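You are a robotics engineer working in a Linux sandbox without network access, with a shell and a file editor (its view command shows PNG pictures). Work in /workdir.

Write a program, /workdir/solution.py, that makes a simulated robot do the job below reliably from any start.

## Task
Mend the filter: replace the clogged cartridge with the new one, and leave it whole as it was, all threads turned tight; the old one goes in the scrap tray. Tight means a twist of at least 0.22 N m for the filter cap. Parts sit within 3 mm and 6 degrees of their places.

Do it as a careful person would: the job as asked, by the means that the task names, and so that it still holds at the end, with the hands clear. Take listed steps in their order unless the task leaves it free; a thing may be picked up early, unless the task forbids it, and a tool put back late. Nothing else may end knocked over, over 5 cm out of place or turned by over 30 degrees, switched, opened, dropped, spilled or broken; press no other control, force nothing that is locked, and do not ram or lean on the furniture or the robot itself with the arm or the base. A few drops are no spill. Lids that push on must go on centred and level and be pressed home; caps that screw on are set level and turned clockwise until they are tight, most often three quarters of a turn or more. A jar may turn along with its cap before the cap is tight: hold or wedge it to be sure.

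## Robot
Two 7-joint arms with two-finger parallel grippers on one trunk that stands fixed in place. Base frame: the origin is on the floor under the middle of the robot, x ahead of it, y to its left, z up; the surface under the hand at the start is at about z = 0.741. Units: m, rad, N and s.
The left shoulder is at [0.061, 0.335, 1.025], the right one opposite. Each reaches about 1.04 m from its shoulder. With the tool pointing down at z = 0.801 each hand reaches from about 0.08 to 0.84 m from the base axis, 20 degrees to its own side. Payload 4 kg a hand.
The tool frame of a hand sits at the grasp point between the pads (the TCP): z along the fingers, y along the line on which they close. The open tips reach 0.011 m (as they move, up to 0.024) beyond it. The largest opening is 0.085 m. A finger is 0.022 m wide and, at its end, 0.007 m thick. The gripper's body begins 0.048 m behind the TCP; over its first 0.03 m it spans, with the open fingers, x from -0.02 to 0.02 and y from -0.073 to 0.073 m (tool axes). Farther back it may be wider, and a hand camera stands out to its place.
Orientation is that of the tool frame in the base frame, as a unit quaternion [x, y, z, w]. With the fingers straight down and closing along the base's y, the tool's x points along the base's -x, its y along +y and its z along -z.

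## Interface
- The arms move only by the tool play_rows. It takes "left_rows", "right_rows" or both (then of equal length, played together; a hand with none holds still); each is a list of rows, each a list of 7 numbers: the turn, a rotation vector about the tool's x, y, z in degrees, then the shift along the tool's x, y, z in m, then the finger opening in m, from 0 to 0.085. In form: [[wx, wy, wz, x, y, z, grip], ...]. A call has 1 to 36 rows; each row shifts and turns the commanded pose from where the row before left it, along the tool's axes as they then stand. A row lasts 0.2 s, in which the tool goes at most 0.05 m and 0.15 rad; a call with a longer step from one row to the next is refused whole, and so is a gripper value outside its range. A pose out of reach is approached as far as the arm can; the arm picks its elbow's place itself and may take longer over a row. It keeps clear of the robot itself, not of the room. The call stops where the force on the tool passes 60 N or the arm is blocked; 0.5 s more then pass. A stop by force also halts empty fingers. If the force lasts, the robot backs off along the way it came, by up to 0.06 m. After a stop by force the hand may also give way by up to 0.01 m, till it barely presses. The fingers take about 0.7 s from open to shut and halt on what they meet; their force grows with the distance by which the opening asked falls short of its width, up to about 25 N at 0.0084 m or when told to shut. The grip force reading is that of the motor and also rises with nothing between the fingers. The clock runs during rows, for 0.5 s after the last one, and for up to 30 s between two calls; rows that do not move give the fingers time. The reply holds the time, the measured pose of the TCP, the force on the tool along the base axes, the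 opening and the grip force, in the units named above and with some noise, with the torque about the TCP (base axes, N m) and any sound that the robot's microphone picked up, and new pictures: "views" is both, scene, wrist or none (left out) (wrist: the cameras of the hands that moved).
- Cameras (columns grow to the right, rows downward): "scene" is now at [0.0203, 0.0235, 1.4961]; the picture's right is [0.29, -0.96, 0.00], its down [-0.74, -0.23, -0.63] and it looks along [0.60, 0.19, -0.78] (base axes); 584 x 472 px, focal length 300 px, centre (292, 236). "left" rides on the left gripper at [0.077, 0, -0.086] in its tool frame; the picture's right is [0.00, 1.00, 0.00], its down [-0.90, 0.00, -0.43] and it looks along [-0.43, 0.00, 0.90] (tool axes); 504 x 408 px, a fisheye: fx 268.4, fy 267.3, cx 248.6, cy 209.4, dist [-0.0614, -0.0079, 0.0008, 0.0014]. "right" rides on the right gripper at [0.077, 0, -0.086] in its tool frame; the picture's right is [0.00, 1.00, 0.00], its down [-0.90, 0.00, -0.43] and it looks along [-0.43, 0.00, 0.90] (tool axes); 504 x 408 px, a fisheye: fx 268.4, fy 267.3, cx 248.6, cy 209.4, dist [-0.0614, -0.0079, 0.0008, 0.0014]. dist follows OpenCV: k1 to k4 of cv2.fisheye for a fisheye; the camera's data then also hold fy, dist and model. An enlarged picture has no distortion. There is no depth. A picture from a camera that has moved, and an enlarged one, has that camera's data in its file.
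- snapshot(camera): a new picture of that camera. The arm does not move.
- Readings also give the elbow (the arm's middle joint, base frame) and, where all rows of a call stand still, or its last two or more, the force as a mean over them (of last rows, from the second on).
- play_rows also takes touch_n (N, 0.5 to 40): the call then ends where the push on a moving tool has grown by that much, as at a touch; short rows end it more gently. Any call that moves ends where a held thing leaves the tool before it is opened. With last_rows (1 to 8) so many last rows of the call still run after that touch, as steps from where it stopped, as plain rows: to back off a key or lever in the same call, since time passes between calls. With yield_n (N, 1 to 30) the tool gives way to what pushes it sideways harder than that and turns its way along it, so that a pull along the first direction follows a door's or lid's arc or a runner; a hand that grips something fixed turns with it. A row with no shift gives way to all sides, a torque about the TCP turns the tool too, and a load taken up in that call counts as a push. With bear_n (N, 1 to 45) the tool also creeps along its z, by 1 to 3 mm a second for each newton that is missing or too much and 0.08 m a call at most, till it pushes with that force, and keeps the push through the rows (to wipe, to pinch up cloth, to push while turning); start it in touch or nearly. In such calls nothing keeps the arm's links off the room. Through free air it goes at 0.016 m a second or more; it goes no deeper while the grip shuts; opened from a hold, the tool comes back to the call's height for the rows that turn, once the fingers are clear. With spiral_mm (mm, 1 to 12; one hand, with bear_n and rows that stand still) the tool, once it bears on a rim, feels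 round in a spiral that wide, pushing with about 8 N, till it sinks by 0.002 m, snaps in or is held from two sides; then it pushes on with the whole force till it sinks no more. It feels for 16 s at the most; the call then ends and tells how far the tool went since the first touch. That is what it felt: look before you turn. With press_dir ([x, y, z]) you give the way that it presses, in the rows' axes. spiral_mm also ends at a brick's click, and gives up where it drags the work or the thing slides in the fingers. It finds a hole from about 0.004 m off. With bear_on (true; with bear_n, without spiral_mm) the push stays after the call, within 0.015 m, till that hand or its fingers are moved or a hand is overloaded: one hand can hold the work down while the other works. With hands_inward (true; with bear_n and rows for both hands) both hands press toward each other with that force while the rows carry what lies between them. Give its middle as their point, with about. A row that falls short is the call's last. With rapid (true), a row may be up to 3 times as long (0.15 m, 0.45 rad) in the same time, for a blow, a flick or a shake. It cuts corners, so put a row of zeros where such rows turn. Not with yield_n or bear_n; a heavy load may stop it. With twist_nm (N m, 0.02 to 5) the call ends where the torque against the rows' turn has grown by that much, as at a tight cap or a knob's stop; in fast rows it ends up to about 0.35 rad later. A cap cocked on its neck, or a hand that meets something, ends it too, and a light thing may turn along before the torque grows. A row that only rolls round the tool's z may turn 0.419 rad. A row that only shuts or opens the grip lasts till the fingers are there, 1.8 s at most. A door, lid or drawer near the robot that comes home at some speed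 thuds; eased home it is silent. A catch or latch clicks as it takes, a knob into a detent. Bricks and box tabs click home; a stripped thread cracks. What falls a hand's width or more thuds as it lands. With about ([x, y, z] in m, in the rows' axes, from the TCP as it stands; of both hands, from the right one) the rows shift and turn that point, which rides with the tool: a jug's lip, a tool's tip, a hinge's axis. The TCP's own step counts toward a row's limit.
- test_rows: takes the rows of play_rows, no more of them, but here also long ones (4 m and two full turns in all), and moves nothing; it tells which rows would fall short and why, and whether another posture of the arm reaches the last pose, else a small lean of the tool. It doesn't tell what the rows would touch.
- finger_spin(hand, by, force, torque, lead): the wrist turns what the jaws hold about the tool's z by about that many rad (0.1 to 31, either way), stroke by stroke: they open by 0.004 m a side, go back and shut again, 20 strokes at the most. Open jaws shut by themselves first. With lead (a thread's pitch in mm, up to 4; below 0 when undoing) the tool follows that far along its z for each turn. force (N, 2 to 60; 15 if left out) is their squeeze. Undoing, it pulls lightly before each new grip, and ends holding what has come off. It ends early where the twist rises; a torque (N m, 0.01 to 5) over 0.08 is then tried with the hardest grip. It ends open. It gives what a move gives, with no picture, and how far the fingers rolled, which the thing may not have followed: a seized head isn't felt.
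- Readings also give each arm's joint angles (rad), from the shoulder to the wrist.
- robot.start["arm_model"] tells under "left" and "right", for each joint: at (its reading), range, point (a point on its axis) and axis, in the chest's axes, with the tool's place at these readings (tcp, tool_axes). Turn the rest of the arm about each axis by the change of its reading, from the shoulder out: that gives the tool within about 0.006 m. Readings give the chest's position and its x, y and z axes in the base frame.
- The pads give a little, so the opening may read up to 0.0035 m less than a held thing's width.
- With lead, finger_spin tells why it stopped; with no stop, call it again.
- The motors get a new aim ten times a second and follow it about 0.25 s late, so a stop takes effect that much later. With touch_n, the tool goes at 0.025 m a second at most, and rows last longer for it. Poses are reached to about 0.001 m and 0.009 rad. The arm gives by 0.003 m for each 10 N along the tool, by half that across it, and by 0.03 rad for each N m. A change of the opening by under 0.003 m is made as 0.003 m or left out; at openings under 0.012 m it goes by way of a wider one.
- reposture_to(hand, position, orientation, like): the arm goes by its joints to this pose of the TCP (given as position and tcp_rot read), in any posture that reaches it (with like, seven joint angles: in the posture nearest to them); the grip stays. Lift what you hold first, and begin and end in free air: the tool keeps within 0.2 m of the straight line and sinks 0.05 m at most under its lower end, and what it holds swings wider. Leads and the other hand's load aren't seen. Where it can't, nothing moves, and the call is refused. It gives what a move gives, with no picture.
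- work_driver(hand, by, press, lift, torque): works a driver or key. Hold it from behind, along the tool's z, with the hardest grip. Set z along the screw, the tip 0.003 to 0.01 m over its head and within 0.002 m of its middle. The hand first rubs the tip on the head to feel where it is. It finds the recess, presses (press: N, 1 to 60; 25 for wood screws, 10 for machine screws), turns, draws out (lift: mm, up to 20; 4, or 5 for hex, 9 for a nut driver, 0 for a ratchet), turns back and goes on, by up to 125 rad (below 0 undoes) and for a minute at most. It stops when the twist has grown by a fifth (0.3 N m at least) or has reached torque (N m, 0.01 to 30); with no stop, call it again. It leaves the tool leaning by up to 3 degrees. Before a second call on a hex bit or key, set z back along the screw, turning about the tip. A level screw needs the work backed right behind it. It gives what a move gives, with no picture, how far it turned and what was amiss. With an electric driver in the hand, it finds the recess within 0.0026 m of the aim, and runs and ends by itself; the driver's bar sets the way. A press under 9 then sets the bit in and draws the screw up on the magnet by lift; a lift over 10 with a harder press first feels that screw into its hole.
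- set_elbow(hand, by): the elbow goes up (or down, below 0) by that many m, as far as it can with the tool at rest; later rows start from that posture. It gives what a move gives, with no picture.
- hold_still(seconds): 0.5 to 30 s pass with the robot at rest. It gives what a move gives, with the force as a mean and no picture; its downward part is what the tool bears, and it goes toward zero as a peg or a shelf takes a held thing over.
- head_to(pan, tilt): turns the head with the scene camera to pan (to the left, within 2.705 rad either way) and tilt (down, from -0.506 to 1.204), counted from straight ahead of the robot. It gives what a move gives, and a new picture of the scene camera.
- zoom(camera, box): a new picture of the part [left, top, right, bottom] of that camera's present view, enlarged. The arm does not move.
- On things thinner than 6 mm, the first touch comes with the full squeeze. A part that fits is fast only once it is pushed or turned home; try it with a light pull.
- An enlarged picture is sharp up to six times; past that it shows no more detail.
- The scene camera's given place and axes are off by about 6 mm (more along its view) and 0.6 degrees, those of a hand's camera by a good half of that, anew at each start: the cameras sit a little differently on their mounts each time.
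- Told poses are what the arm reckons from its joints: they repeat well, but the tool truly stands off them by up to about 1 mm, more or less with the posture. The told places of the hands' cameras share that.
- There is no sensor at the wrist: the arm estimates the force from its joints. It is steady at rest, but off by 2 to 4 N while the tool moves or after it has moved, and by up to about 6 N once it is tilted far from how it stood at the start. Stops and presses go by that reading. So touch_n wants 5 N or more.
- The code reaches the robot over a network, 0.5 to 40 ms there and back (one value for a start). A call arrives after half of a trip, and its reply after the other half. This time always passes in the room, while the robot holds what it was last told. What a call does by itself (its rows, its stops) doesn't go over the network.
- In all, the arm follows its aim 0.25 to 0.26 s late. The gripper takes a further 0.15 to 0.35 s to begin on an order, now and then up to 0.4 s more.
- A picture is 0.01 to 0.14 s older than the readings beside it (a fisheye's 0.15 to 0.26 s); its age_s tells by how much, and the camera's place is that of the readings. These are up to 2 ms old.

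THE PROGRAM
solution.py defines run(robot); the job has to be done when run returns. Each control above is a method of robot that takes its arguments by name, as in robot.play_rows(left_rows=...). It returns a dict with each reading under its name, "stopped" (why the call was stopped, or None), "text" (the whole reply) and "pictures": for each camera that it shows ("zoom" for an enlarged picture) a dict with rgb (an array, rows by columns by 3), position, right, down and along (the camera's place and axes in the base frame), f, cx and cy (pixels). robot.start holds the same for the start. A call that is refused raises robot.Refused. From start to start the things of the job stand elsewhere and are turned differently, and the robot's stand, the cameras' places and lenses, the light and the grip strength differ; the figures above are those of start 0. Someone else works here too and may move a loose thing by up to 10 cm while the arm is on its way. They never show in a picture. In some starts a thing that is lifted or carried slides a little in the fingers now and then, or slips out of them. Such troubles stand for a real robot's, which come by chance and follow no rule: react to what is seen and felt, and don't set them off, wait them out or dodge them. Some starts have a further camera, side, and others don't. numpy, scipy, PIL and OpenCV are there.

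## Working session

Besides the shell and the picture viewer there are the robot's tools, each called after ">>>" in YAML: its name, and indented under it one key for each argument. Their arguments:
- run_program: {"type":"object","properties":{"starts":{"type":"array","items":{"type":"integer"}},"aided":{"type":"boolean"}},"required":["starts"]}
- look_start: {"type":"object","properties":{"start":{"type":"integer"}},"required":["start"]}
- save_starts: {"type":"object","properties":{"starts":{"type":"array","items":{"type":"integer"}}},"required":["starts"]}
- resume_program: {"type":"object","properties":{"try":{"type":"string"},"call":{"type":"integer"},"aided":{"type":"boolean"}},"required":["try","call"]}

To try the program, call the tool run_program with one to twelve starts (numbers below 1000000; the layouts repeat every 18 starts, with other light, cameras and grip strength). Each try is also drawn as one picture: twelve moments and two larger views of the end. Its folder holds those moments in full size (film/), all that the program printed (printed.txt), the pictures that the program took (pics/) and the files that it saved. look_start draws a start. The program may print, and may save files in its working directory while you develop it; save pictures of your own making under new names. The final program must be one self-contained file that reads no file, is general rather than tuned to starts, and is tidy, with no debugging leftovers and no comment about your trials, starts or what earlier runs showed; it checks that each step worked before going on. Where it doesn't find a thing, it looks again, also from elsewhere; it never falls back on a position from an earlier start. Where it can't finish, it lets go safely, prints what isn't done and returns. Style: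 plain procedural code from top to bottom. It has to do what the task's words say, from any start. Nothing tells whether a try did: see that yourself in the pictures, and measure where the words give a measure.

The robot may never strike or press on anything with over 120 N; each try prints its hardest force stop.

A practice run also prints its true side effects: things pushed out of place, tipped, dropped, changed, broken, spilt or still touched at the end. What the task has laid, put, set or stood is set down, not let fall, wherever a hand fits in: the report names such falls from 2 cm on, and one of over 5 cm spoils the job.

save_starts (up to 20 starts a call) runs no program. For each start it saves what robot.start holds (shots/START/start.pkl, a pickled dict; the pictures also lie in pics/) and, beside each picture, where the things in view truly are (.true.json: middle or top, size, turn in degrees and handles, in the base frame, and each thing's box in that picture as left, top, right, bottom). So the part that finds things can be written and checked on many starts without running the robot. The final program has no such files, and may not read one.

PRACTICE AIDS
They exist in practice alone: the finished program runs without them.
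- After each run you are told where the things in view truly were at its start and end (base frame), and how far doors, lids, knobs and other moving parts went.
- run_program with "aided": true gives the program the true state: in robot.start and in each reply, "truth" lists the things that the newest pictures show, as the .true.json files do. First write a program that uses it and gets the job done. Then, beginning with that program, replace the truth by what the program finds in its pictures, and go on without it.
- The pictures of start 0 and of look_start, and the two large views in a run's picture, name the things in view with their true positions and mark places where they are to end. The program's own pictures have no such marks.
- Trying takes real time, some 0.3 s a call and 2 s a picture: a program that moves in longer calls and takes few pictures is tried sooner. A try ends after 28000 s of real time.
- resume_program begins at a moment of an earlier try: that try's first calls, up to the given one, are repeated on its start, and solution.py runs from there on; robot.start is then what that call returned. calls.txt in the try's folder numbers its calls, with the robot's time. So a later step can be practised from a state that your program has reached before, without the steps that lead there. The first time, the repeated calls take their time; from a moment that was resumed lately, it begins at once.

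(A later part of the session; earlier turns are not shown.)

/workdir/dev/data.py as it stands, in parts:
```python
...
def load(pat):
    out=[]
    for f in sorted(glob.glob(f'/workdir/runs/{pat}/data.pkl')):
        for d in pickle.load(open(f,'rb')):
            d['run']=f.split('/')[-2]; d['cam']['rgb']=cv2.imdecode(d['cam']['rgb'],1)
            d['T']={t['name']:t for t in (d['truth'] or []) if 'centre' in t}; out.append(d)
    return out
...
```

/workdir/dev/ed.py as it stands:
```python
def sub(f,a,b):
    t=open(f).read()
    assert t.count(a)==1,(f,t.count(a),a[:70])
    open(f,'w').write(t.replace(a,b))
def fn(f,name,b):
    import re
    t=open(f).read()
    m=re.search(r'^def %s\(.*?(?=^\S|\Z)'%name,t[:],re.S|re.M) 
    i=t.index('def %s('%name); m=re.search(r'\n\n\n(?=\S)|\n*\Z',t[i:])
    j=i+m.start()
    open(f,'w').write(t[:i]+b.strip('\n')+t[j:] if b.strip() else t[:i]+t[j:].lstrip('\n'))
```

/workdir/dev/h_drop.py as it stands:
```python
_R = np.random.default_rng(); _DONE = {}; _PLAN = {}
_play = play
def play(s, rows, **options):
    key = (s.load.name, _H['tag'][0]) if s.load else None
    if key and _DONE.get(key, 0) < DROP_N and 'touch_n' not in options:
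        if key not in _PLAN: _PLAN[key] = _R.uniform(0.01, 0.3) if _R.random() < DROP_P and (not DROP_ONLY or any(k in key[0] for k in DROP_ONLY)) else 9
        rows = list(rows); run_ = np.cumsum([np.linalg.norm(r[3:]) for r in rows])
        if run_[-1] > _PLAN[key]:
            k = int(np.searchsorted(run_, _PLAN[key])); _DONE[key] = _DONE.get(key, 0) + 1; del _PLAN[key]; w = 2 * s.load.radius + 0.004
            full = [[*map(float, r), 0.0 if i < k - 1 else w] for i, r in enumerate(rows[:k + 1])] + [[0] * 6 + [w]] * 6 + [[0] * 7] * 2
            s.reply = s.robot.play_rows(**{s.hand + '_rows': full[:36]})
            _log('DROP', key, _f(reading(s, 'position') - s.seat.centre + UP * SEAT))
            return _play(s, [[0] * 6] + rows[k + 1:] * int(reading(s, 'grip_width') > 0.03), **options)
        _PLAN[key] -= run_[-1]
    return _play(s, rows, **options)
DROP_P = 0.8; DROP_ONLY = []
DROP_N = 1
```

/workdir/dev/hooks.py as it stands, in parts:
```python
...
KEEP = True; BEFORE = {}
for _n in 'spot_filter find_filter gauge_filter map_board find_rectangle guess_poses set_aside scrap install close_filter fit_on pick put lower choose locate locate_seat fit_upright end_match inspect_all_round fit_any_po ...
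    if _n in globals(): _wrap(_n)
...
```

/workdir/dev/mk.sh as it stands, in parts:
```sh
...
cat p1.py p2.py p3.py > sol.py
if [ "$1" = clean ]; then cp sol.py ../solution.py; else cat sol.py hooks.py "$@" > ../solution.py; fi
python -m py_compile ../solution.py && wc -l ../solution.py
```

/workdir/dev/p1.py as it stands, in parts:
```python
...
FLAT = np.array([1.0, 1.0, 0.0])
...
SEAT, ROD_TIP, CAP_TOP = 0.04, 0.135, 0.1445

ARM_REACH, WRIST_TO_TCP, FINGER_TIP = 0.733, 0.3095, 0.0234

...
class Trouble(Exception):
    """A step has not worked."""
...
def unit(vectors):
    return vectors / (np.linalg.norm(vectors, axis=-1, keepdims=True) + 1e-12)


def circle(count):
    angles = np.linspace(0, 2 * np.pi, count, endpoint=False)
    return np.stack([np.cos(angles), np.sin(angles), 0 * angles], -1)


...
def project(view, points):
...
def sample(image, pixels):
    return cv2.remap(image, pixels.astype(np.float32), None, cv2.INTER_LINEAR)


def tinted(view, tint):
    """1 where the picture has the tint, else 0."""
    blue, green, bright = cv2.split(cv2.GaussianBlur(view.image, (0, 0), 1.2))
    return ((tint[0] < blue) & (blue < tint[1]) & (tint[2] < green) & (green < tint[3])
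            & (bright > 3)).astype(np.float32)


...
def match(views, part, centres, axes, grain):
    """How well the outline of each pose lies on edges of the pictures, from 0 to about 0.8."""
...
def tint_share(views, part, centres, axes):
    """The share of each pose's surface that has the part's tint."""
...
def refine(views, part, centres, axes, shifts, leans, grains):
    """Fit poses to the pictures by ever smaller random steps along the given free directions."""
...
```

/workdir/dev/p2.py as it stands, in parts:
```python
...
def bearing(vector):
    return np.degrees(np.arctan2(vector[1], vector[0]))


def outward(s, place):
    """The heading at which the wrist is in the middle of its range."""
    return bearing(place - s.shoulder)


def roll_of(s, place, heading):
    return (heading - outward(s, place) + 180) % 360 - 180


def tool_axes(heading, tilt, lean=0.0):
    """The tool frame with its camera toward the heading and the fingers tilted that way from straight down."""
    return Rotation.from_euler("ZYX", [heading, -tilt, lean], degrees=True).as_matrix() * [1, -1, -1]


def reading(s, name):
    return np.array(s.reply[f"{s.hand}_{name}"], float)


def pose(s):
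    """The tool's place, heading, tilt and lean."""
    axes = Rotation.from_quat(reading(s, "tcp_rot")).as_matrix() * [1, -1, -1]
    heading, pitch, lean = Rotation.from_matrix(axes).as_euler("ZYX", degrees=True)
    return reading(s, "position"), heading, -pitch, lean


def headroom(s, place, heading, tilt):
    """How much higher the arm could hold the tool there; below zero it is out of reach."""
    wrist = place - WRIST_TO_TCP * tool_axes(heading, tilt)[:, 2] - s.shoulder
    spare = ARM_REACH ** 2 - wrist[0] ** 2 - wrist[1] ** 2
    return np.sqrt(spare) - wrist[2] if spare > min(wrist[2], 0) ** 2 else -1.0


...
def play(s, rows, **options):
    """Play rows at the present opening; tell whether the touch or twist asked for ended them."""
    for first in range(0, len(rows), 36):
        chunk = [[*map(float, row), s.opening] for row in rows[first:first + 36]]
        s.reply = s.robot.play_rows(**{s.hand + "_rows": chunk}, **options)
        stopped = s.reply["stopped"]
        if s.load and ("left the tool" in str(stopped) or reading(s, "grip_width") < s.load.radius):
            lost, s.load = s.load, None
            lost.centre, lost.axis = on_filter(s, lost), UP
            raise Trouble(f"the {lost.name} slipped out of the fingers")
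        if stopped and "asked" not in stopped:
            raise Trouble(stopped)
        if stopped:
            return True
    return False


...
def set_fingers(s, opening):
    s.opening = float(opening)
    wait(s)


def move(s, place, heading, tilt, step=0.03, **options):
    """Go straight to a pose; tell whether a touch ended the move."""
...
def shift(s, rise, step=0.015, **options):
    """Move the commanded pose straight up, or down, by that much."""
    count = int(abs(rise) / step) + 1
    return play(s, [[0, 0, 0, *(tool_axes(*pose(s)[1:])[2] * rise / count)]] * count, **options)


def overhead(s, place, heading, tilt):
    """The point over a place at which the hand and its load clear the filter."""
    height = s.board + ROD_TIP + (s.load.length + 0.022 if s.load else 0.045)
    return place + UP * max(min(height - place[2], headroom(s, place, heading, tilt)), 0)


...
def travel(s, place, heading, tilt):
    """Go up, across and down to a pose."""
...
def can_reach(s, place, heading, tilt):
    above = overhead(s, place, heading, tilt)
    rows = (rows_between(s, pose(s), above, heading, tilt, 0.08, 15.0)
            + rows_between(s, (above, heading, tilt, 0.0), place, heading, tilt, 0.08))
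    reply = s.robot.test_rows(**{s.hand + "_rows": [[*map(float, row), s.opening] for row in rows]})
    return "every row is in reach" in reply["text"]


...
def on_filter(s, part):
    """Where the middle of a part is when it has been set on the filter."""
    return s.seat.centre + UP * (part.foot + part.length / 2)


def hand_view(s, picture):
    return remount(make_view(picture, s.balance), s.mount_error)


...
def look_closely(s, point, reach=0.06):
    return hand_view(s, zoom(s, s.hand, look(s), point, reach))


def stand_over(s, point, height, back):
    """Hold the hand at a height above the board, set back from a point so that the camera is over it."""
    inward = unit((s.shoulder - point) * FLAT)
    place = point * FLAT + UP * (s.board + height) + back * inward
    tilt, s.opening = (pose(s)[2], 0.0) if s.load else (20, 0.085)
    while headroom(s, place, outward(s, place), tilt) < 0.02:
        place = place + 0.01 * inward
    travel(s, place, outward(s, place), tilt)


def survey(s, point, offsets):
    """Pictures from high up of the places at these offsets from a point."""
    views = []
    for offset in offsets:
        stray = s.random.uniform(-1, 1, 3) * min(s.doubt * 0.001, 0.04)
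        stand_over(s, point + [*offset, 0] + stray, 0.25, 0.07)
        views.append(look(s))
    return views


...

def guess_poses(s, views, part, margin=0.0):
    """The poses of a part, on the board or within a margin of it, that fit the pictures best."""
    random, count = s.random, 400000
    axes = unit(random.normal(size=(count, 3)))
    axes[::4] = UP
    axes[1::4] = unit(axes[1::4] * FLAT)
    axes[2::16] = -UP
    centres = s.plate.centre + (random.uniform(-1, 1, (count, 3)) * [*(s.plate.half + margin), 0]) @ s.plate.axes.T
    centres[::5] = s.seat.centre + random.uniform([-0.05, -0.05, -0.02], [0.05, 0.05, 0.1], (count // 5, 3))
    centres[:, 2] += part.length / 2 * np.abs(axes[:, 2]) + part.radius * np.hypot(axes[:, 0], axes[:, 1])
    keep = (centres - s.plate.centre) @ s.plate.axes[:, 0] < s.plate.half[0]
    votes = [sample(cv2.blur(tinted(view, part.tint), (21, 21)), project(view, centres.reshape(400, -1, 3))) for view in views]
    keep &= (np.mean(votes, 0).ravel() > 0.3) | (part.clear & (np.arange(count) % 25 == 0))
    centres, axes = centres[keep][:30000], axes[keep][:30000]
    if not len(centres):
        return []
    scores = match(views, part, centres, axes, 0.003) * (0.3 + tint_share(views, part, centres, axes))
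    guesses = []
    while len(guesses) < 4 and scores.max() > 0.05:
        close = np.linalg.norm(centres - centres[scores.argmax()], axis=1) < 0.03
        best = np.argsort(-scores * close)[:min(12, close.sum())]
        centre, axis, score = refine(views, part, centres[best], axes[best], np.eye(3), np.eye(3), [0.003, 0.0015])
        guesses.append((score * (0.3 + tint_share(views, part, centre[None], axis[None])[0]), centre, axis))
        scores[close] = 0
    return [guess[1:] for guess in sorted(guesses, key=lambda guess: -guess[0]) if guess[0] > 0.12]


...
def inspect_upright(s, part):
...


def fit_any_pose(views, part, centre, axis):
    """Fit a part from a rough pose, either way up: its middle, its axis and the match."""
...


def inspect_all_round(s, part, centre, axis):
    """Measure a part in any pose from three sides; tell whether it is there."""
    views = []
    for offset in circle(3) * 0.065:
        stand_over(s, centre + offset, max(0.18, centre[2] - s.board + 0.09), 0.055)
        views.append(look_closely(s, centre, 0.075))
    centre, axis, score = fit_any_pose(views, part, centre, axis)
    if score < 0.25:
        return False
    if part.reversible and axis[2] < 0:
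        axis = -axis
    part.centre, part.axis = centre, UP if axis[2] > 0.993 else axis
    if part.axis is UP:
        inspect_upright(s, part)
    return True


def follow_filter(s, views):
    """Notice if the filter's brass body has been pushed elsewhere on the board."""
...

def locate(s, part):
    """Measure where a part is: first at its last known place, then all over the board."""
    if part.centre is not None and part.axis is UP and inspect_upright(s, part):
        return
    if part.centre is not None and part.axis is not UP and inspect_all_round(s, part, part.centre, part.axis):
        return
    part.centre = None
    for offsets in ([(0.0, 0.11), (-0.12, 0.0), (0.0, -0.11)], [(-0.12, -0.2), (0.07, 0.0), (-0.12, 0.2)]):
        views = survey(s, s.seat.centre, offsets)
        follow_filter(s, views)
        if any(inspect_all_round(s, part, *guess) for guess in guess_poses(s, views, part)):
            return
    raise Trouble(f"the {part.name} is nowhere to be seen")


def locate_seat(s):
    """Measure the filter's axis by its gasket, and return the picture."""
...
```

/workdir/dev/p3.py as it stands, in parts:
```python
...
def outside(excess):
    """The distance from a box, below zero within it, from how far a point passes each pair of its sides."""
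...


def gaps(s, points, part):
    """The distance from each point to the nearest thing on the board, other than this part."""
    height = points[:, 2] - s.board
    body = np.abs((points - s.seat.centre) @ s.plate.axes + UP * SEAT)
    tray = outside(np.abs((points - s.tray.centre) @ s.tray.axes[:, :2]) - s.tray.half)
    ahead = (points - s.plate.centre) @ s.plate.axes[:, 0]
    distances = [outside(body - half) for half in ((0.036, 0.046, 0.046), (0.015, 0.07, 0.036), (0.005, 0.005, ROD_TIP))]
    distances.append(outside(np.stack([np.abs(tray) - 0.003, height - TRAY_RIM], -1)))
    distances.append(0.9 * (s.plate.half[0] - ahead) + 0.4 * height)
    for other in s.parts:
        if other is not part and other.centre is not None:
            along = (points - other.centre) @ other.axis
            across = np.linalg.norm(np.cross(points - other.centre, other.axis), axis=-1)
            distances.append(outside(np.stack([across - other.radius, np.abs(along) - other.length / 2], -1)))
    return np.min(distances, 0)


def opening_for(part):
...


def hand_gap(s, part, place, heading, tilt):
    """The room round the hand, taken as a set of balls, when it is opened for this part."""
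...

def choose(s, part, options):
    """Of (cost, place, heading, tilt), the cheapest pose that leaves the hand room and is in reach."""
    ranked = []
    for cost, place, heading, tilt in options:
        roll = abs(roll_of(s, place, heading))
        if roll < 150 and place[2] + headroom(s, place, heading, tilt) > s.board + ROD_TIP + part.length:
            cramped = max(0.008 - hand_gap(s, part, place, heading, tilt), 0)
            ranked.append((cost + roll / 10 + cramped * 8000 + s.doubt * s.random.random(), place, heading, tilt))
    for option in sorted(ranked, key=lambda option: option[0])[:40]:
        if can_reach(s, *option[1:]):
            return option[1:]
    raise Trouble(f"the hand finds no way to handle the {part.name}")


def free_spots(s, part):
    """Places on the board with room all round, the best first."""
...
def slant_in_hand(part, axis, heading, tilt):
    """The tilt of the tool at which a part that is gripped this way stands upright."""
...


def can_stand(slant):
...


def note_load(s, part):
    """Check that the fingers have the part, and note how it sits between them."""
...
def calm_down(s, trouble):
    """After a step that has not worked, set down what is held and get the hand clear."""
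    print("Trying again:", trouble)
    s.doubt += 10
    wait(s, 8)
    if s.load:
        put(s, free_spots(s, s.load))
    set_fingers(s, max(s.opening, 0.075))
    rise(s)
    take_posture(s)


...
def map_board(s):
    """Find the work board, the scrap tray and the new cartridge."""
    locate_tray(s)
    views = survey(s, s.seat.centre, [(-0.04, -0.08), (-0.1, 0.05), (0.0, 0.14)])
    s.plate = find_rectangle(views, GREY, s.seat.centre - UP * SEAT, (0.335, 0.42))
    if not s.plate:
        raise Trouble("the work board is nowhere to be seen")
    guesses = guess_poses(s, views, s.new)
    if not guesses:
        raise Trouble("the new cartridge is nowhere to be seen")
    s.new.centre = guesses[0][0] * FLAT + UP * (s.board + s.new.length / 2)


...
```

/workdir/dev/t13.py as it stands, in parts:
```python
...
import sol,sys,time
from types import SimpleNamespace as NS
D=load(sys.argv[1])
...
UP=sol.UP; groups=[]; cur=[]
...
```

```bash
cd /workdir/dev; python - <<'E'
from ed import *
fn('p2.py','stand_over','''
def stand_over(s, point, height, back):
    """Hold the hand at a height above the board, set back from a point so that the camera is over it."""
    way = (point - s.shoulder) * FLAT
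    place = s.shoulder * FLAT + UP * (s.board + height) + unit(way) * max(np.linalg.norm(way) - back, 0.28)
    tilt, s.opening = (pose(s)[2], 0.0) if s.load else (20, 0.085)
    while headroom(s, place, bearing(way), tilt) < 0.02:
        place = place - 0.01 * unit(way)
    travel(s, place, bearing(way), tilt)
''')
fn('p2.py','guess_poses','''
def likeness(s, views, part, centres, axes, grain):
    """The match of each pose, weighted by tint; over the brass a clear part has none of its own."""
    over_brass = part.clear & (np.linalg.norm((centres - s.seat.centre) * FLAT, axis=1) < 0.03)
    return match(views, part, centres, axes, grain) * (0.3 + 0.4 * over_brass + tint_share(views, part, centres, axes))


def guess_poses(s, views, part, margin):
    """The poses of a part, on the filter, the board or a margin round it, that fit the pictures best."""
    count = 400000
    axes = unit(s.random.normal(size=(count, 3)))
    axes[::4] = UP
    axes[1::4] = unit(axes[1::4] * FLAT)
    axes[2::16] = -UP
    spread = s.random.uniform(-1, 1, (count, 3))
    centres = s.plate.centre + (spread * [*(s.plate.half + margin), 0]) @ s.plate.axes.T
    centres[::5] = s.seat.centre + UP * 0.03 + spread[::5] * [0.04, 0.04, 0.06]
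    centres[0] = s.seat.centre + UP * part.foot
    centres[:, 2] += half_height(part, axes)
    votes = [sample(cv2.blur(tinted(view, part.tint), (21, 21)), project(view, centres.reshape(400, -1, 3)))
             for view in views]
    keep = (np.mean(votes, 0).ravel() > 0.3) | (part.clear & (np.arange(count) % 25 == 0))
    keep &= (centres - s.plate.centre) @ s.plate.axes[:, 0] < s.plate.half[0]
    centres, axes = centres[keep][:30000], axes[keep][:30000]
    if not len(centres):
        return []
    scores = likeness(s, views, part, centres, axes, 0.003)
    guesses = []
    while len(guesses) < 10 and scores.max() > 0.05:
        close = np.linalg.norm(centres - centres[scores.argmax()], axis=1) < 0.03
        best = np.argsort(-scores * close)[:min(12, close.sum())]
        centre, axis, _ = refine(views, part, centres[best], axes[best], np.eye(3), np.eye(3), [0.003, 0.0015])
        guesses.append((likeness(s, views, part, centre[None], axis[None], 0.0015)[0], centre, axis))
        scores[close] = 0
    return [guess[1:] for guess in sorted(guesses, key=lambda guess: -guess[0])[:3] if guess[0] > 0.12]
''')
sub('p2.py','''def hand_view(s, picture):''','''def half_height(part, axes):
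    """How far the lowest point of a part lies under its middle."""
    return part.length / 2 * np.abs(axes[..., 2]) + part.radius * np.hypot(axes[..., 0], axes[..., 1])


def hand_view(s, picture):''')
fn('p2.py','inspect_all_round','''
def inspect_all_round(s, part, centre, axis):
    """Measure a part in any pose from three sides; tell whether it is there."""
    views = []
    for offset in circle(3) * 0.065:
        stand_over(s, centre + offset, max(0.18, centre[2] - s.board + 0.11), 0.055)
        views.append(look_closely(s, centre, 0.075))
    centre, axis, score = fit_any_pose(views, part, centre, axis)
    if score < (0.28 if part.clear else 0.34):
        return False
    if part.reversible and axis[2] < 0:
        axis = -axis
    part.centre, part.axis = centre, UP if axis[2] > 0.993 else axis
    return part.axis is not UP or inspect_upright(s, part) or score > 0.4
''')
fn('p2.py','locate','''
def locate(s, part):
    """Measure where a part is: first at its last known place, then all over the board, then beside it."""
    if part.centre is not None and part.axis is UP and inspect_upright(s, part):
        return
    if part.centre is not None and part.axis is not UP and inspect_all_round(s, part, part.centre, part.axis):
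        return
    for margin, offsets in ((0.0, [(0.0, 0.11), (-0.12, 0.0), (0.0, -0.11)]),
                            (0.15, [(-0.08, -0.24), (0.05, 0.0), (-0.08, 0.24)])):
        views = survey(s, s.seat.centre, offsets)
        follow_filter(s, views)
        if any(inspect_all_round(s, part, *guess) for guess in guess_poses(s, views, part, margin)):
            return
    part.centre = None
    raise Trouble(f"the {part.name} is nowhere to be seen")
''')
sub('p2.py','''            lost, s.load = s.load, None
            lost.centre, lost.axis = on_filter(s, lost), UP
''','''            lost, s.load = s.load, None
            lost.centre = None
''')
sub('p2.py','''(s.load.length + 0.022 if s.load else 0.045)''','''(s.load.length + 0.022 if s.load else 0.075 if s.doubt else 0.045)''')
sub('p2.py','min(s.doubt * 0.001, 0.04)','min(s.doubt * 0.01, 0.04)')
sub('p3.py','s.doubt += 10','s.doubt += 1')
sub('p3.py','guess_poses(s, views, s.new)','guess_poses(s, views, s.new, min(0.03 * s.doubt, 0.12))')
sub('p3.py','''    distances = [outside(body - half) for half in ((0.036, 0.046, 0.046), (0.015, 0.07, 0.036), (0.005, 0.005, ROD_TIP))]
''','''    distances = [outside(body - half) for half in BODY_BOXES]
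''')
sub('p1.py','''ARM_REACH, WRIST''','''# The filter's foot, block, pipe stubs and rod: half depth, half width and height.
BODY_BOXES = ((0.05, 0.062, 0.005), (0.036, 0.046, 0.046), (0.015, 0.07, 0.036), (0.005, 0.005, ROD_TIP))

ARM_REACH, WRIST''')
fn('p3.py','choose','''
def choose(s, part, options):
    """Of (cost, place, heading, tilt), the cheapest pose that leaves the hand room and is in reach."""
    ranked = []
    for cost, place, heading, tilt in options:
        roll = abs(roll_of(s, place, heading))
        if roll < 150 and place[2] + headroom(s, place, heading, tilt) > s.board + ROD_TIP + part.length:
            cramped = max(0.008 - hand_gap(s, part, place, heading, tilt), 0)
            variety = s.random.uniform(0, min(4 * s.doubt, 12))
            ranked.append((cost + roll / 10 + (cramped * 2000) ** 2 + variety, place, heading, tilt))
    for option in sorted(ranked, key=lambda option: option[0])[:60]:
        if can_reach(s, *option[1:]):
            return option[1:]
    raise Trouble(f"the hand finds no way to handle the {part.name}")
''')
fn('p3.py','pick','''
def grips(s, part):
    """Ways to close the fingers across a part, each with a cost."""
    if abs(part.axis[2]) > 0.98:
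        headings = outward(s, part.centre) + np.arange(-120, 121, 15)
    else:
        headings = bearing(part.axis) + np.array([0, 180])
    ground = max(part.centre[2] - half_height(part, part.axis), s.board - 0.001)
    for heading, tilt, aside, shallow in product(headings, range(-35, 56, 5), (0, -0.007, 0.007), (False, True)):
        _, across, fingers = tool_axes(heading, tilt).T
        along = np.sign(part.axis @ fingers) if shallow else part.axis @ fingers
        place = part.centre - part.axis * part.grip_height * along - fingers * part.grip_depth + across * aside
        place[2] = max(place[2], ground + 0.002 - 0.021 * fingers[2] + 0.011 * np.hypot(*fingers[:2]))
        slant = slant_in_hand(part, part.axis, heading, tilt)
        if can_stand(slant) or can_stand(slant - 90 * np.sign(slant)):
            cost = abs(slant - 15) + 20 * (not can_stand(slant)) + 2000 * abs(aside) + 20 * shallow
            yield cost, place + UP * 0.008 * shallow, heading, tilt


def drag_clear(s, part):
    """Draw a part that leaves the fingers no room toward open space, between the fingertips."""
    here, heading, tilt, _ = pose(s)
    line = part.centre + part.axis * np.linspace(-0.3, 0.3, 5)[:, None] * part.length

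    def room(way):
        return (gaps(s, line + way / 2, part).min() + gaps(s, line + way, part).min()
                - 0.2 * np.linalg.norm(part.centre + way - s.plate.centre))

    way = max(circle(16) * 0.03, key=room)
    set_fingers(s, 0)
    part.centre = None
    move(s, here + way, heading, tilt, 0.005, touch_n=10)


def pick(s, part):
    """Find a part and close the fingers across it."""
    locate(s, part)
    place, heading, tilt = choose(s, part, grips(s, part))
    s.opening = opening_for(part)
    travel(s, place + UP * 0.055, heading, tilt)
    if move(s, place, heading, tilt, 0.005, touch_n=7):
        shift(s, 0.003)
        if reading(s, "position")[2] > place[2] + 0.007:
            if reading(s, "position")[2] < part.centre[2] + half_height(part, part.axis) + 0.019:
                drag_clear(s, part)
            raise Trouble(f"the hand met something on its way to the {part.name}")
    set_fingers(s, 0)
    note_load(s, part)
''')
sub('p1.py','from types import','from itertools import product\nfrom types import')
sub('p3.py','''    set_fingers(s, max(s.opening, 0.075))
''','''    set_fingers(s, s.opening or min(reading(s, "grip_width") + 0.012, 0.085))
''')
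sub('hooks.py','keep_scrapped unscrew','keep_scrapped drag_clear unscrew')
E
cat > h_x.py <<'E'
DROP_P = 0.8; DROP_ONLY = []; DROP_N = 2
E
./mk.sh h_drop.py h_x.py; python t13.py '018*' | cut -c1-110
```

```text
1153 ../solution.py
[('scrap tray', [0.094, 0.114]), ('filter body', [0.14, 0.1, 0.135]), ('scrap tray', [0.1, 0.12, 0.03])]
018_13 122 bowl [ 51. 134.] 0 1(0.47,0.8) 39(0.30,0.4) || 1(0.47,0.7) 151(0.30,0.0)
018_13 237 bowl [ 50. 134.] 0 2(0.48,0.8) 15(0.28,0.8) || 0(0.47,0.8) 36(0.30,0.4)
018_13 278 bowl [ 49. 136.] 0 1(0.48,0.8) 39(0.30,0.6) || 1(0.49,0.8) 9(0.28,0.6)
018_2 128 bowl [-187.  -11.] 90 3(0.29,0.6) 194(0.27,0.0) || 2(0.30,0.6) 194(0.28,0.0)
018_2 159 bowl [-198.  -23.] 90 3(0.29,0.4) 211(0.29,0.0) || 3(0.28,0.4) 195(0.27,0.0)
018_2 174 bowl [-198.  -23.] 90 3(0.28,0.4) 210(0.27,0.0) || 3(0.29,0.5) 211(0.27,0.0)
018_2 224 old [-68. -46.] 90 3(0.57,0.9) 3(0.48,0.8) || 3(0.57,0.9) 299(0.35,0.9)
018_4 136 bowl [-97.  50.] 90 2(0.46,1.0) 117(0.31,0.0) || 3(0.45,1.0) 40(0.22,0.9)
018_4 189 old [ -60. -136.] 90 9(0.44,0.8) 32(0.31,0.6) || 3(0.45,0.9) 401(0.30,0.9)
018_4 287 old [-105.  -48.] 90 2(0.59,0.9) 3(0.50,1.0) || 1(0.59,0.9) 342(0.38,0.8)
018_6 139 bowl [1. 0.] 0 1(0.37,0.0) 2(0.36,0.0) || 1(0.37,0.0) 28(0.27,0.2)
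018_6 194 old [-209. -136.] 90 4(0.48,0.9) 4(0.32,0.9) || 6(0.48,0.9) 101(0.32,0.9)
018_6 226 old [-199.  -84.] 90 6(0.49,0.9) 6(0.39,0.9) || 5(0.48,0.9) 196(0.29,0.9)
018_6 312 new [ 49. 210.] 91 2(0.51,1.0) 225(0.24,0.8) || 2(0.51,1.0) 12(0.25,1.0)
018_6 347 new [ 57. 265.] 90 21(0.33,0.7) 282(0.25,0.7) || 3(0.54,1.0) 13(0.39,0.8)
018_8 122 bowl [-153.  122.] 90 3(0.38,0.9) 205(0.30,0.0) || 5(0.38,0.9) 196(0.29,0.0)
018_8 175 old [-60. -90.] 90 3(0.50,1.0) 7(0.42,0.9) || 3(0.50,0.9) 237(0.36,0.9)
018_8 229 old [-60. -90.] 90 5(0.41,0.6) 329(0.21,1.0) || 7(0.42,0.6) 341(0.30,0.9)
018_9 147 bowl [-19.  -0.] 32 3(0.27,0.2) 3(0.25,0.2) || 1(0.30,0.2) 103(0.28,0.0)
018_9 262 new [ 73. 136.] 0 4(0.57,0.6) 133(0.27,0.6) || 3(0.57,0.6) 569(0.23,1.0)
018_9 302 new [73. 58.] 90 1(0.55,0.9) 10(0.32,0.8) || 1(0.55,0.9) 527(0.24,1.0)
```

>>> run_program:
  starts: [6,4,8,9,2,13,1,10]
  aided: true

```text
start 6: the program ran to its end; ended at 1427 s after 1125 calls; force stops 0; side effects: none; picture: runs/019_start6/film.png
truly, at the start (base frame, m): new cartridge middle [0.732, 0.158, 0.796], turned 126.0 degrees; filter bowl middle [0.673, -0.006, 0.84], turned -101.0 degrees; filter cap middle [0.673, -0.006, 0.89], turned -101.0 degrees; clogged cartridge middle [0.673, -0.006, 0.836], turned -101.0 degrees; scrap tray top [0.633, -0.159, 0.762], turned -101.0 degrees
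truly, at the end (base frame, m): new cartridge middle [0.732, 0.158, 0.796], turned 126.0 degrees; filter bowl middle [0.546, 0.03, 0.8], turned -94.0 degrees; filter cap middle [0.588, 0.134, 0.771], turned 178.0 degrees; clogged cartridge middle [0.515, -0.066, 0.799], turned 112.0 degrees; scrap tray top [0.515, -0.033, 0.818], turned 127.0 degrees; scrap tray middle [0.506, -0.039, 0.818], turned 127.0 degrees
[111] the bowl slipped out of the fingers
[203] the clogged cartridge slipped out of the fingers
[388] the clogged cartridge is nowhere to be seen
[1123] Stopped because the clogged cartridge is nowhere to be seen. Not done:
calls 1125 time 1426.5 hand left cpu 155

start 4: the program ran to its end; ended at 378 s after 230 calls; force stops 0; side effects: filter cap on the floor; picture: runs/019_start4/film.png
truly, at the start (base frame, m): new cartridge middle [0.66, -0.117, 0.795], turned 79.0 degrees; filter bowl middle [0.557, -0.153, 0.839], turned -105.0 degrees; filter cap middle [0.557, -0.153, 0.889], turned -105.0 degrees; clogged cartridge middle [0.557, -0.153, 0.835], turned -105.0 degrees; scrap tray top [0.508, -0.303, 0.761], turned -105.0 degrees; scrap tray middle [0.508, -0.303, 0.772], turned -105.0 degrees; green coupling middle [0.694, 0.14, 0.765], turned -139.0 degrees; filter body middle [0.557, -0.153, 0.824], turned -105.0 degrees; filter work board middle [0.615, -0.168, 0.752], turned -105.0 degrees; orange coupling middle [0.785, 0.116, 0.765], turned -135.0 degrees; blue coupling middle [0.755, 0.186, 0.765], turned -107.0 degrees; filter leaflet middle [0.778, -0.21, 0.889], turned -105.0 degrees
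truly, at the end (base frame, m): new cartridge middle [0.659, -0.117, 0.795], turned 79.0 degrees; filter bowl middle [0.557, -0.154, 0.839], turned -105.0 degrees; filter cap middle [0.51, 0.685, 0.037], turned -98.0 degrees; clogged cartridge middle [0.557, -0.153, 0.835], turned -105.0 degrees; scrap tray top [0.508, -0.303, 0.761], turned -105.0 degrees; filter body middle [0.557, -0.153, 0.824], turned -105.0 degrees; filter work board middle [0.615, -0.168, 0.752], turned -105.0 degrees
[92] the cap slipped out of the fingers
[108] the cap is nowhere to be seen
[228] Stopped because the cap is nowhere to be seen. Not done: take the cap 
calls 230 time 377.8 hand right cpu 8

start 8: the program ran to its end; ended at 962 s after 627 calls; force stops 0; side effects: filter clogged was dropped, not set down; filter bowl was dropped, not set down; filter cap was dropped, not set down; picture: runs/019_start8/film.png
truly, at the start (base frame, m): new cartridge middle [0.479, 0.139, 0.788], turned -103.0 degrees; filter bowl middle [0.434, -0.049, 0.832], turned -88.0 degrees; filter cap middle [0.434, -0.049, 0.882], turned -88.0 degrees; clogged cartridge middle [0.434, -0.049, 0.828], turned -88.0 degrees; scrap tray top [0.431, -0.207, 0.754], turned -88.0 degrees; filter body middle [0.434, -0.049, 0.818], turned -88.0 degrees; green coupling middle [0.48, 0.271, 0.758], turned -122.0 degrees; filter leaflet middle [0.663, -0.039, 0.883], turned -88.0 degrees; filter work board middle [0.494, -0.046, 0.746], turned -88.0 degrees; orange coupling middle [0.574, 0.275, 0.758], turned -118.0 degrees; blue coupling middle [0.525, 0.333, 0.758], turned -90.0 degrees; scrap tray middle [0.431, -0.207, 0.765], turned -88.0 degrees; pink coupling middle [0.619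, 0.337, 0.758], turned -90.0 degrees; inlet block middle [0.738, 0.319, 0.789], turned -88.0 degrees
truly, at the end (base frame, m): new cartridge middle [0.434, -0.05, 0.828], turned -115.0 degrees; filter bowl middle [0.434, -0.05, 0.832], turned 140.0 degrees; filter cap middle [0.434, -0.049, 0.882], turned 50.0 degrees; clogged cartridge middle [0.433, -0.209, 0.792], turned -126.0 degrees; scrap tray top [0.431, -0.207, 0.754], turned -88.0 degrees; scrap tray middle [0.431, -0.207, 0.765], turned -88.0 degrees; filter body middle [0.434, -0.049, 0.818], turned -88.0 degrees; filter leaflet middle [0.663, -0.039, 0.883], turned -88.0 degrees; green tube middle [0.472, 0.483, 0.754]; filter work board middle [0.494, -0.046, 0.746], turned -88.0 degrees; blue coupling middle [0.525, 0.333, 0.758], turned -90.0 degrees; orange tube middle [0.566, 0.487, 0.754]; green coupling middle [0.463, 0.696, 0.758], turned -86.0 degrees; green coupling middle [0.48, 0.271, 0.758], turned -122.0 degrees; orange coupling middle [0.556, 0.7, 0.758], turned -87.0 degrees
[98] the cap slipped out of the fingers
[195] the bowl slipped out of the fingers
[317] the clogged cartridge slipped out of the fingers
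[625] The filter is mended.
calls 627 time 962.5 hand right cpu 54

start 9: the program ran to its end; ended at 866 s after 542 calls; force stops 0; side effects: none; picture: runs/019_start9/film.png
truly, at the start (base frame, m): new cartridge middle [0.726, 0.171, 0.784], turned 66.0 degrees; filter bowl middle [0.64, 0.019, 0.828], turned -95.0 degrees; filter cap middle [0.64, 0.019, 0.878], turned -95.0 degrees; clogged cartridge middle [0.64, 0.019, 0.824], turned -95.0 degrees; scrap tray top [0.616, -0.138, 0.75], turned -95.0 degrees; scrap tray middle [0.616, -0.138, 0.761], turned -95.0 degrees
truly, at the end (base frame, m): new cartridge middle [0.726, 0.171, 0.784], turned 66.0 degrees; filter bowl middle [0.505, 0.03, 0.788], turned -125.0 degrees; filter cap middle [0.487, 0.117, 0.759], turned 78.0 degrees; clogged cartridge middle [0.537, 0.196, 0.784], turned 25.0 degrees; scrap tray top [0.575, 0.09, 0.775], turned 11.0 degrees; scrap tray middle [0.574, 0.094, 0.785], turned 11.0 degrees; filter body middle [0.64, 0.019, 0.813], turned -95.0 degrees; filter work board middle [0.7, 0.013, 0.741], turned -95.0 degrees
[117] the bowl slipped out of the fingers
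[202] the clogged cartridge slipped out of the fingers
[268] the arm did not get to its place
[277] the clogged cartridge does not go down in its place
[341] the hand met something on its way to the clogged cartridge
[535] Stopped because the clogged cartridge does not go down in its place. N
calls 542 time 866.2 hand left cpu 44

start 2: the program ran to its end; ended at 1406 s after 1148 calls; force stops 0; side effects: none; picture: runs/019_start2/film.png
truly, at the start (base frame, m): new cartridge middle [0.415, 0.283, 0.789], turned 57.0 degrees; filter bowl middle [0.494, 0.106, 0.833], turned -80.0 degrees; filter cap middle [0.494, 0.106, 0.882], turned -80.0 degrees; clogged cartridge middle [0.494, 0.106, 0.829], turned -80.0 degrees; scrap tray top [0.511, -0.052, 0.755], turned -80.0 degrees; scrap tray middle [0.511, -0.052, 0.766], turned -80.0 degrees; filter body middle [0.494, 0.106, 0.818], turned -80.0 degrees; green coupling middle [0.499, 0.429, 0.759], turned -115.0 degrees; filter work board middle [0.554, 0.116, 0.746], turned -80.0 degrees
truly, at the end (base frame, m): filter bowl middle [0.367, 0.072, 0.793], turned 173.0 degrees; filter cap middle [0.358, 0.183, 0.763], turned -164.0 degrees; clogged cartridge middle [0.512, -0.052, 0.793], turned -93.0 degrees; scrap tray top [0.511, -0.052, 0.755], turned -80.0 degrees; scrap tray middle [0.511, -0.052, 0.766], turned -80.0 degrees; filter body middle [0.494, 0.105, 0.818], turned -80.0 degrees
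[112] the bowl slipped out of the fingers
[262] the new cartridge does not go down in its place
[267] the new cartridge slipped out of the fingers
[376] the new cartridge is nowhere to be seen
[1146] Stopped because the new cartridge is nowhere to be seen. Not done: put
calls 1148 time 1405.7 hand left cpu 150

start 13: the program ran to its end; ended at 1345 s after 937 calls; force stops 0; side effects: filter bowl on the floor; filter bowl was dropped, not set down; filter clogged was dropped, not set down; picture: runs/019_start13/film.png
truly, at the start (base frame, m): new cartridge middle [0.523, 0.125, 0.789], turned -112.0 degrees; filter bowl middle [0.642, -0.002, 0.833], turned -86.0 degrees; filter cap middle [0.642, -0.002, 0.883], turned -86.0 degrees; clogged cartridge middle [0.642, -0.002, 0.829], turned -86.0 degrees; scrap tray top [0.642, -0.16, 0.755], turned -86.0 degrees; filter body middle [0.642, -0.002, 0.818], turned -86.0 degrees; green coupling middle [0.68, 0.319, 0.759], turned -121.0 degrees; filter work board middle [0.702, 0.002, 0.746], turned -86.0 degrees; scrap tray middle [0.642, -0.16, 0.766], turned -86.0 degrees
truly, at the end (base frame, m): new cartridge middle [0.678, -0.022, 0.829], turned -119.0 degrees; filter bowl middle [0.375, 0.083, 0.03], turned 97.0 degrees; filter cap middle [0.512, 0.017, 0.764], turned 174.0 degrees; clogged cartridge middle [0.645, -0.16, 0.793], turned 6.0 degrees; scrap tray top [0.643, -0.161, 0.755], turned -86.0 degrees; filter body middle [0.677, -0.022, 0.818], turned -88.0 degrees; filter work board middle [0.703, 0.001, 0.746], turned -86.0 degrees
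[93] the cap slipped out of the fingers
[130] the hand met something on its way to the cap
[225] the bowl slipped out of the fingers
[280] the clogged cartridge slipped out of the fingers
[399] the new cartridge slipped out of the fingers
[543] stopped in row 2 (left hand): the held thing left the tool; the comman
[640] the hand met something on its way to the bowl
[882] the fingers did not get hold of the bowl
[934] Stopped because stopped in row 2 (left hand): the held thing left the 
calls 937 time 1344.7 hand left cpu 101

start 1: the program ran to its end; ended at 857 s after 525 calls; force stops 0; side effects: none; picture: runs/019_start1/film.png
truly, at the start (base frame, m): new cartridge middle [0.453, 0.219, 0.786], turned 132.0 degrees; filter bowl middle [0.544, 0.052, 0.83], turned -78.0 degrees; filter cap middle [0.544, 0.052, 0.88], turned -78.0 degrees; clogged cartridge middle [0.544, 0.052, 0.826], turned -78.0 degrees; scrap tray top [0.566, -0.104, 0.752], turned -78.0 degrees; green coupling middle [0.537, 0.375, 0.756], turned -113.0 degrees; scrap tray middle [0.566, -0.104, 0.763], turned -78.0 degrees; blue coupling middle [0.571, 0.443, 0.756], turned -81.0 degrees; orange coupling middle [0.629, 0.394, 0.756], turned -109.0 degrees; filter body middle [0.544, 0.052, 0.815], turned -78.0 degrees; pink coupling middle [0.663, 0.462, 0.756], turned -81.0 degrees; green tube middle [0.495, 0.583, 0.751]; filter work board middle [0.602, 0.064, 0.743], turned -78.0 degrees; filter leaflet middle [0.768, 0.098, 0.881], turned -78.0 degrees
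truly, at the end (base frame, m): new cartridge middle [0.542, 0.052, 0.826], turned 115.0 degrees; filter bowl middle [0.542, 0.052, 0.83], turned -30.0 degrees; filter cap middle [0.542, 0.052, 0.88], turned 163.0 degrees; clogged cartridge middle [0.568, -0.106, 0.79], turned -90.0 degrees; scrap tray top [0.566, -0.104, 0.752], turned -78.0 degrees; filter body middle [0.542, 0.052, 0.815], turned -82.0 degrees; filter work board middle [0.602, 0.064, 0.743], turned -78.0 degrees; scrap tray middle [0.566, -0.104, 0.763], turned -78.0 degrees
[93] the cap slipped out of the fingers
[186] the bowl slipped out of the fingers
[523] The filter is mended.
calls 525 time 857.2 hand left cpu 41

start 10: the program ran to its end; ended at 1451 s after 946 calls; force stops 0; side effects: filter bowl was dropped, not set down; filter clogged was dropped, not set down; filter cap was dropped, not set down; picture: runs/019_start10/film.png
truly, at the start (base frame, m): new cartridge middle [0.511, 0.247, 0.794], turned -76.0 degrees; filter bowl middle [0.469, 0.068, 0.838], turned -86.0 degrees; filter cap middle [0.469, 0.068, 0.887], turned -86.0 degrees; clogged cartridge middle [0.469, 0.068, 0.834], turned -86.0 degrees; scrap tray top [0.471, -0.09, 0.76], turned -86.0 degrees; green coupling middle [0.504, 0.389, 0.764], turned -120.0 degrees; orange coupling middle [0.598, 0.396, 0.764], turned -116.0 degrees; blue coupling middle [0.547, 0.453, 0.764], turned -88.0 degrees; scrap tray middle [0.471, -0.09, 0.771], turned -86.0 degrees; filter body middle [0.469, 0.068, 0.823], turned -86.0 degrees; pink coupling middle [0.64, 0.46, 0.764], turned -88.0 degrees; filter leaflet middle [0.697, 0.085, 0.888], turned -86.0 degrees; filter work board middle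 [0.529, 0.073, 0.751], turned -86.0 degrees
truly, at the end (base frame, m): new cartridge middle [0.467, 0.067, 0.834], turned 162.0 degrees; filter bowl middle [0.468, 0.068, 0.838], turned 67.0 degrees; filter cap middle [0.468, 0.068, 0.887], turned -167.0 degrees; clogged cartridge middle [0.471, -0.09, 0.798], turned -31.0 degrees; scrap tray top [0.47, -0.09, 0.76], turned -86.0 degrees; filter body middle [0.468, 0.068, 0.823], turned -86.0 degrees; scrap tray middle [0.47, -0.09, 0.771], turned -86.0 degrees; filter work board middle [0.528, 0.073, 0.751], turned -86.0 degrees; filter leaflet middle [0.697, 0.085, 0.888], turned -86.0 degrees
[93] the cap slipped out of the fingers
[224] the bowl slipped out of the fingers
[316] the clogged cartridge slipped out of the fingers
[530] the new cartridge slipped out of the fingers
[944] The filter is mended.
calls 946 time 1450.7 hand left cpu 93
```

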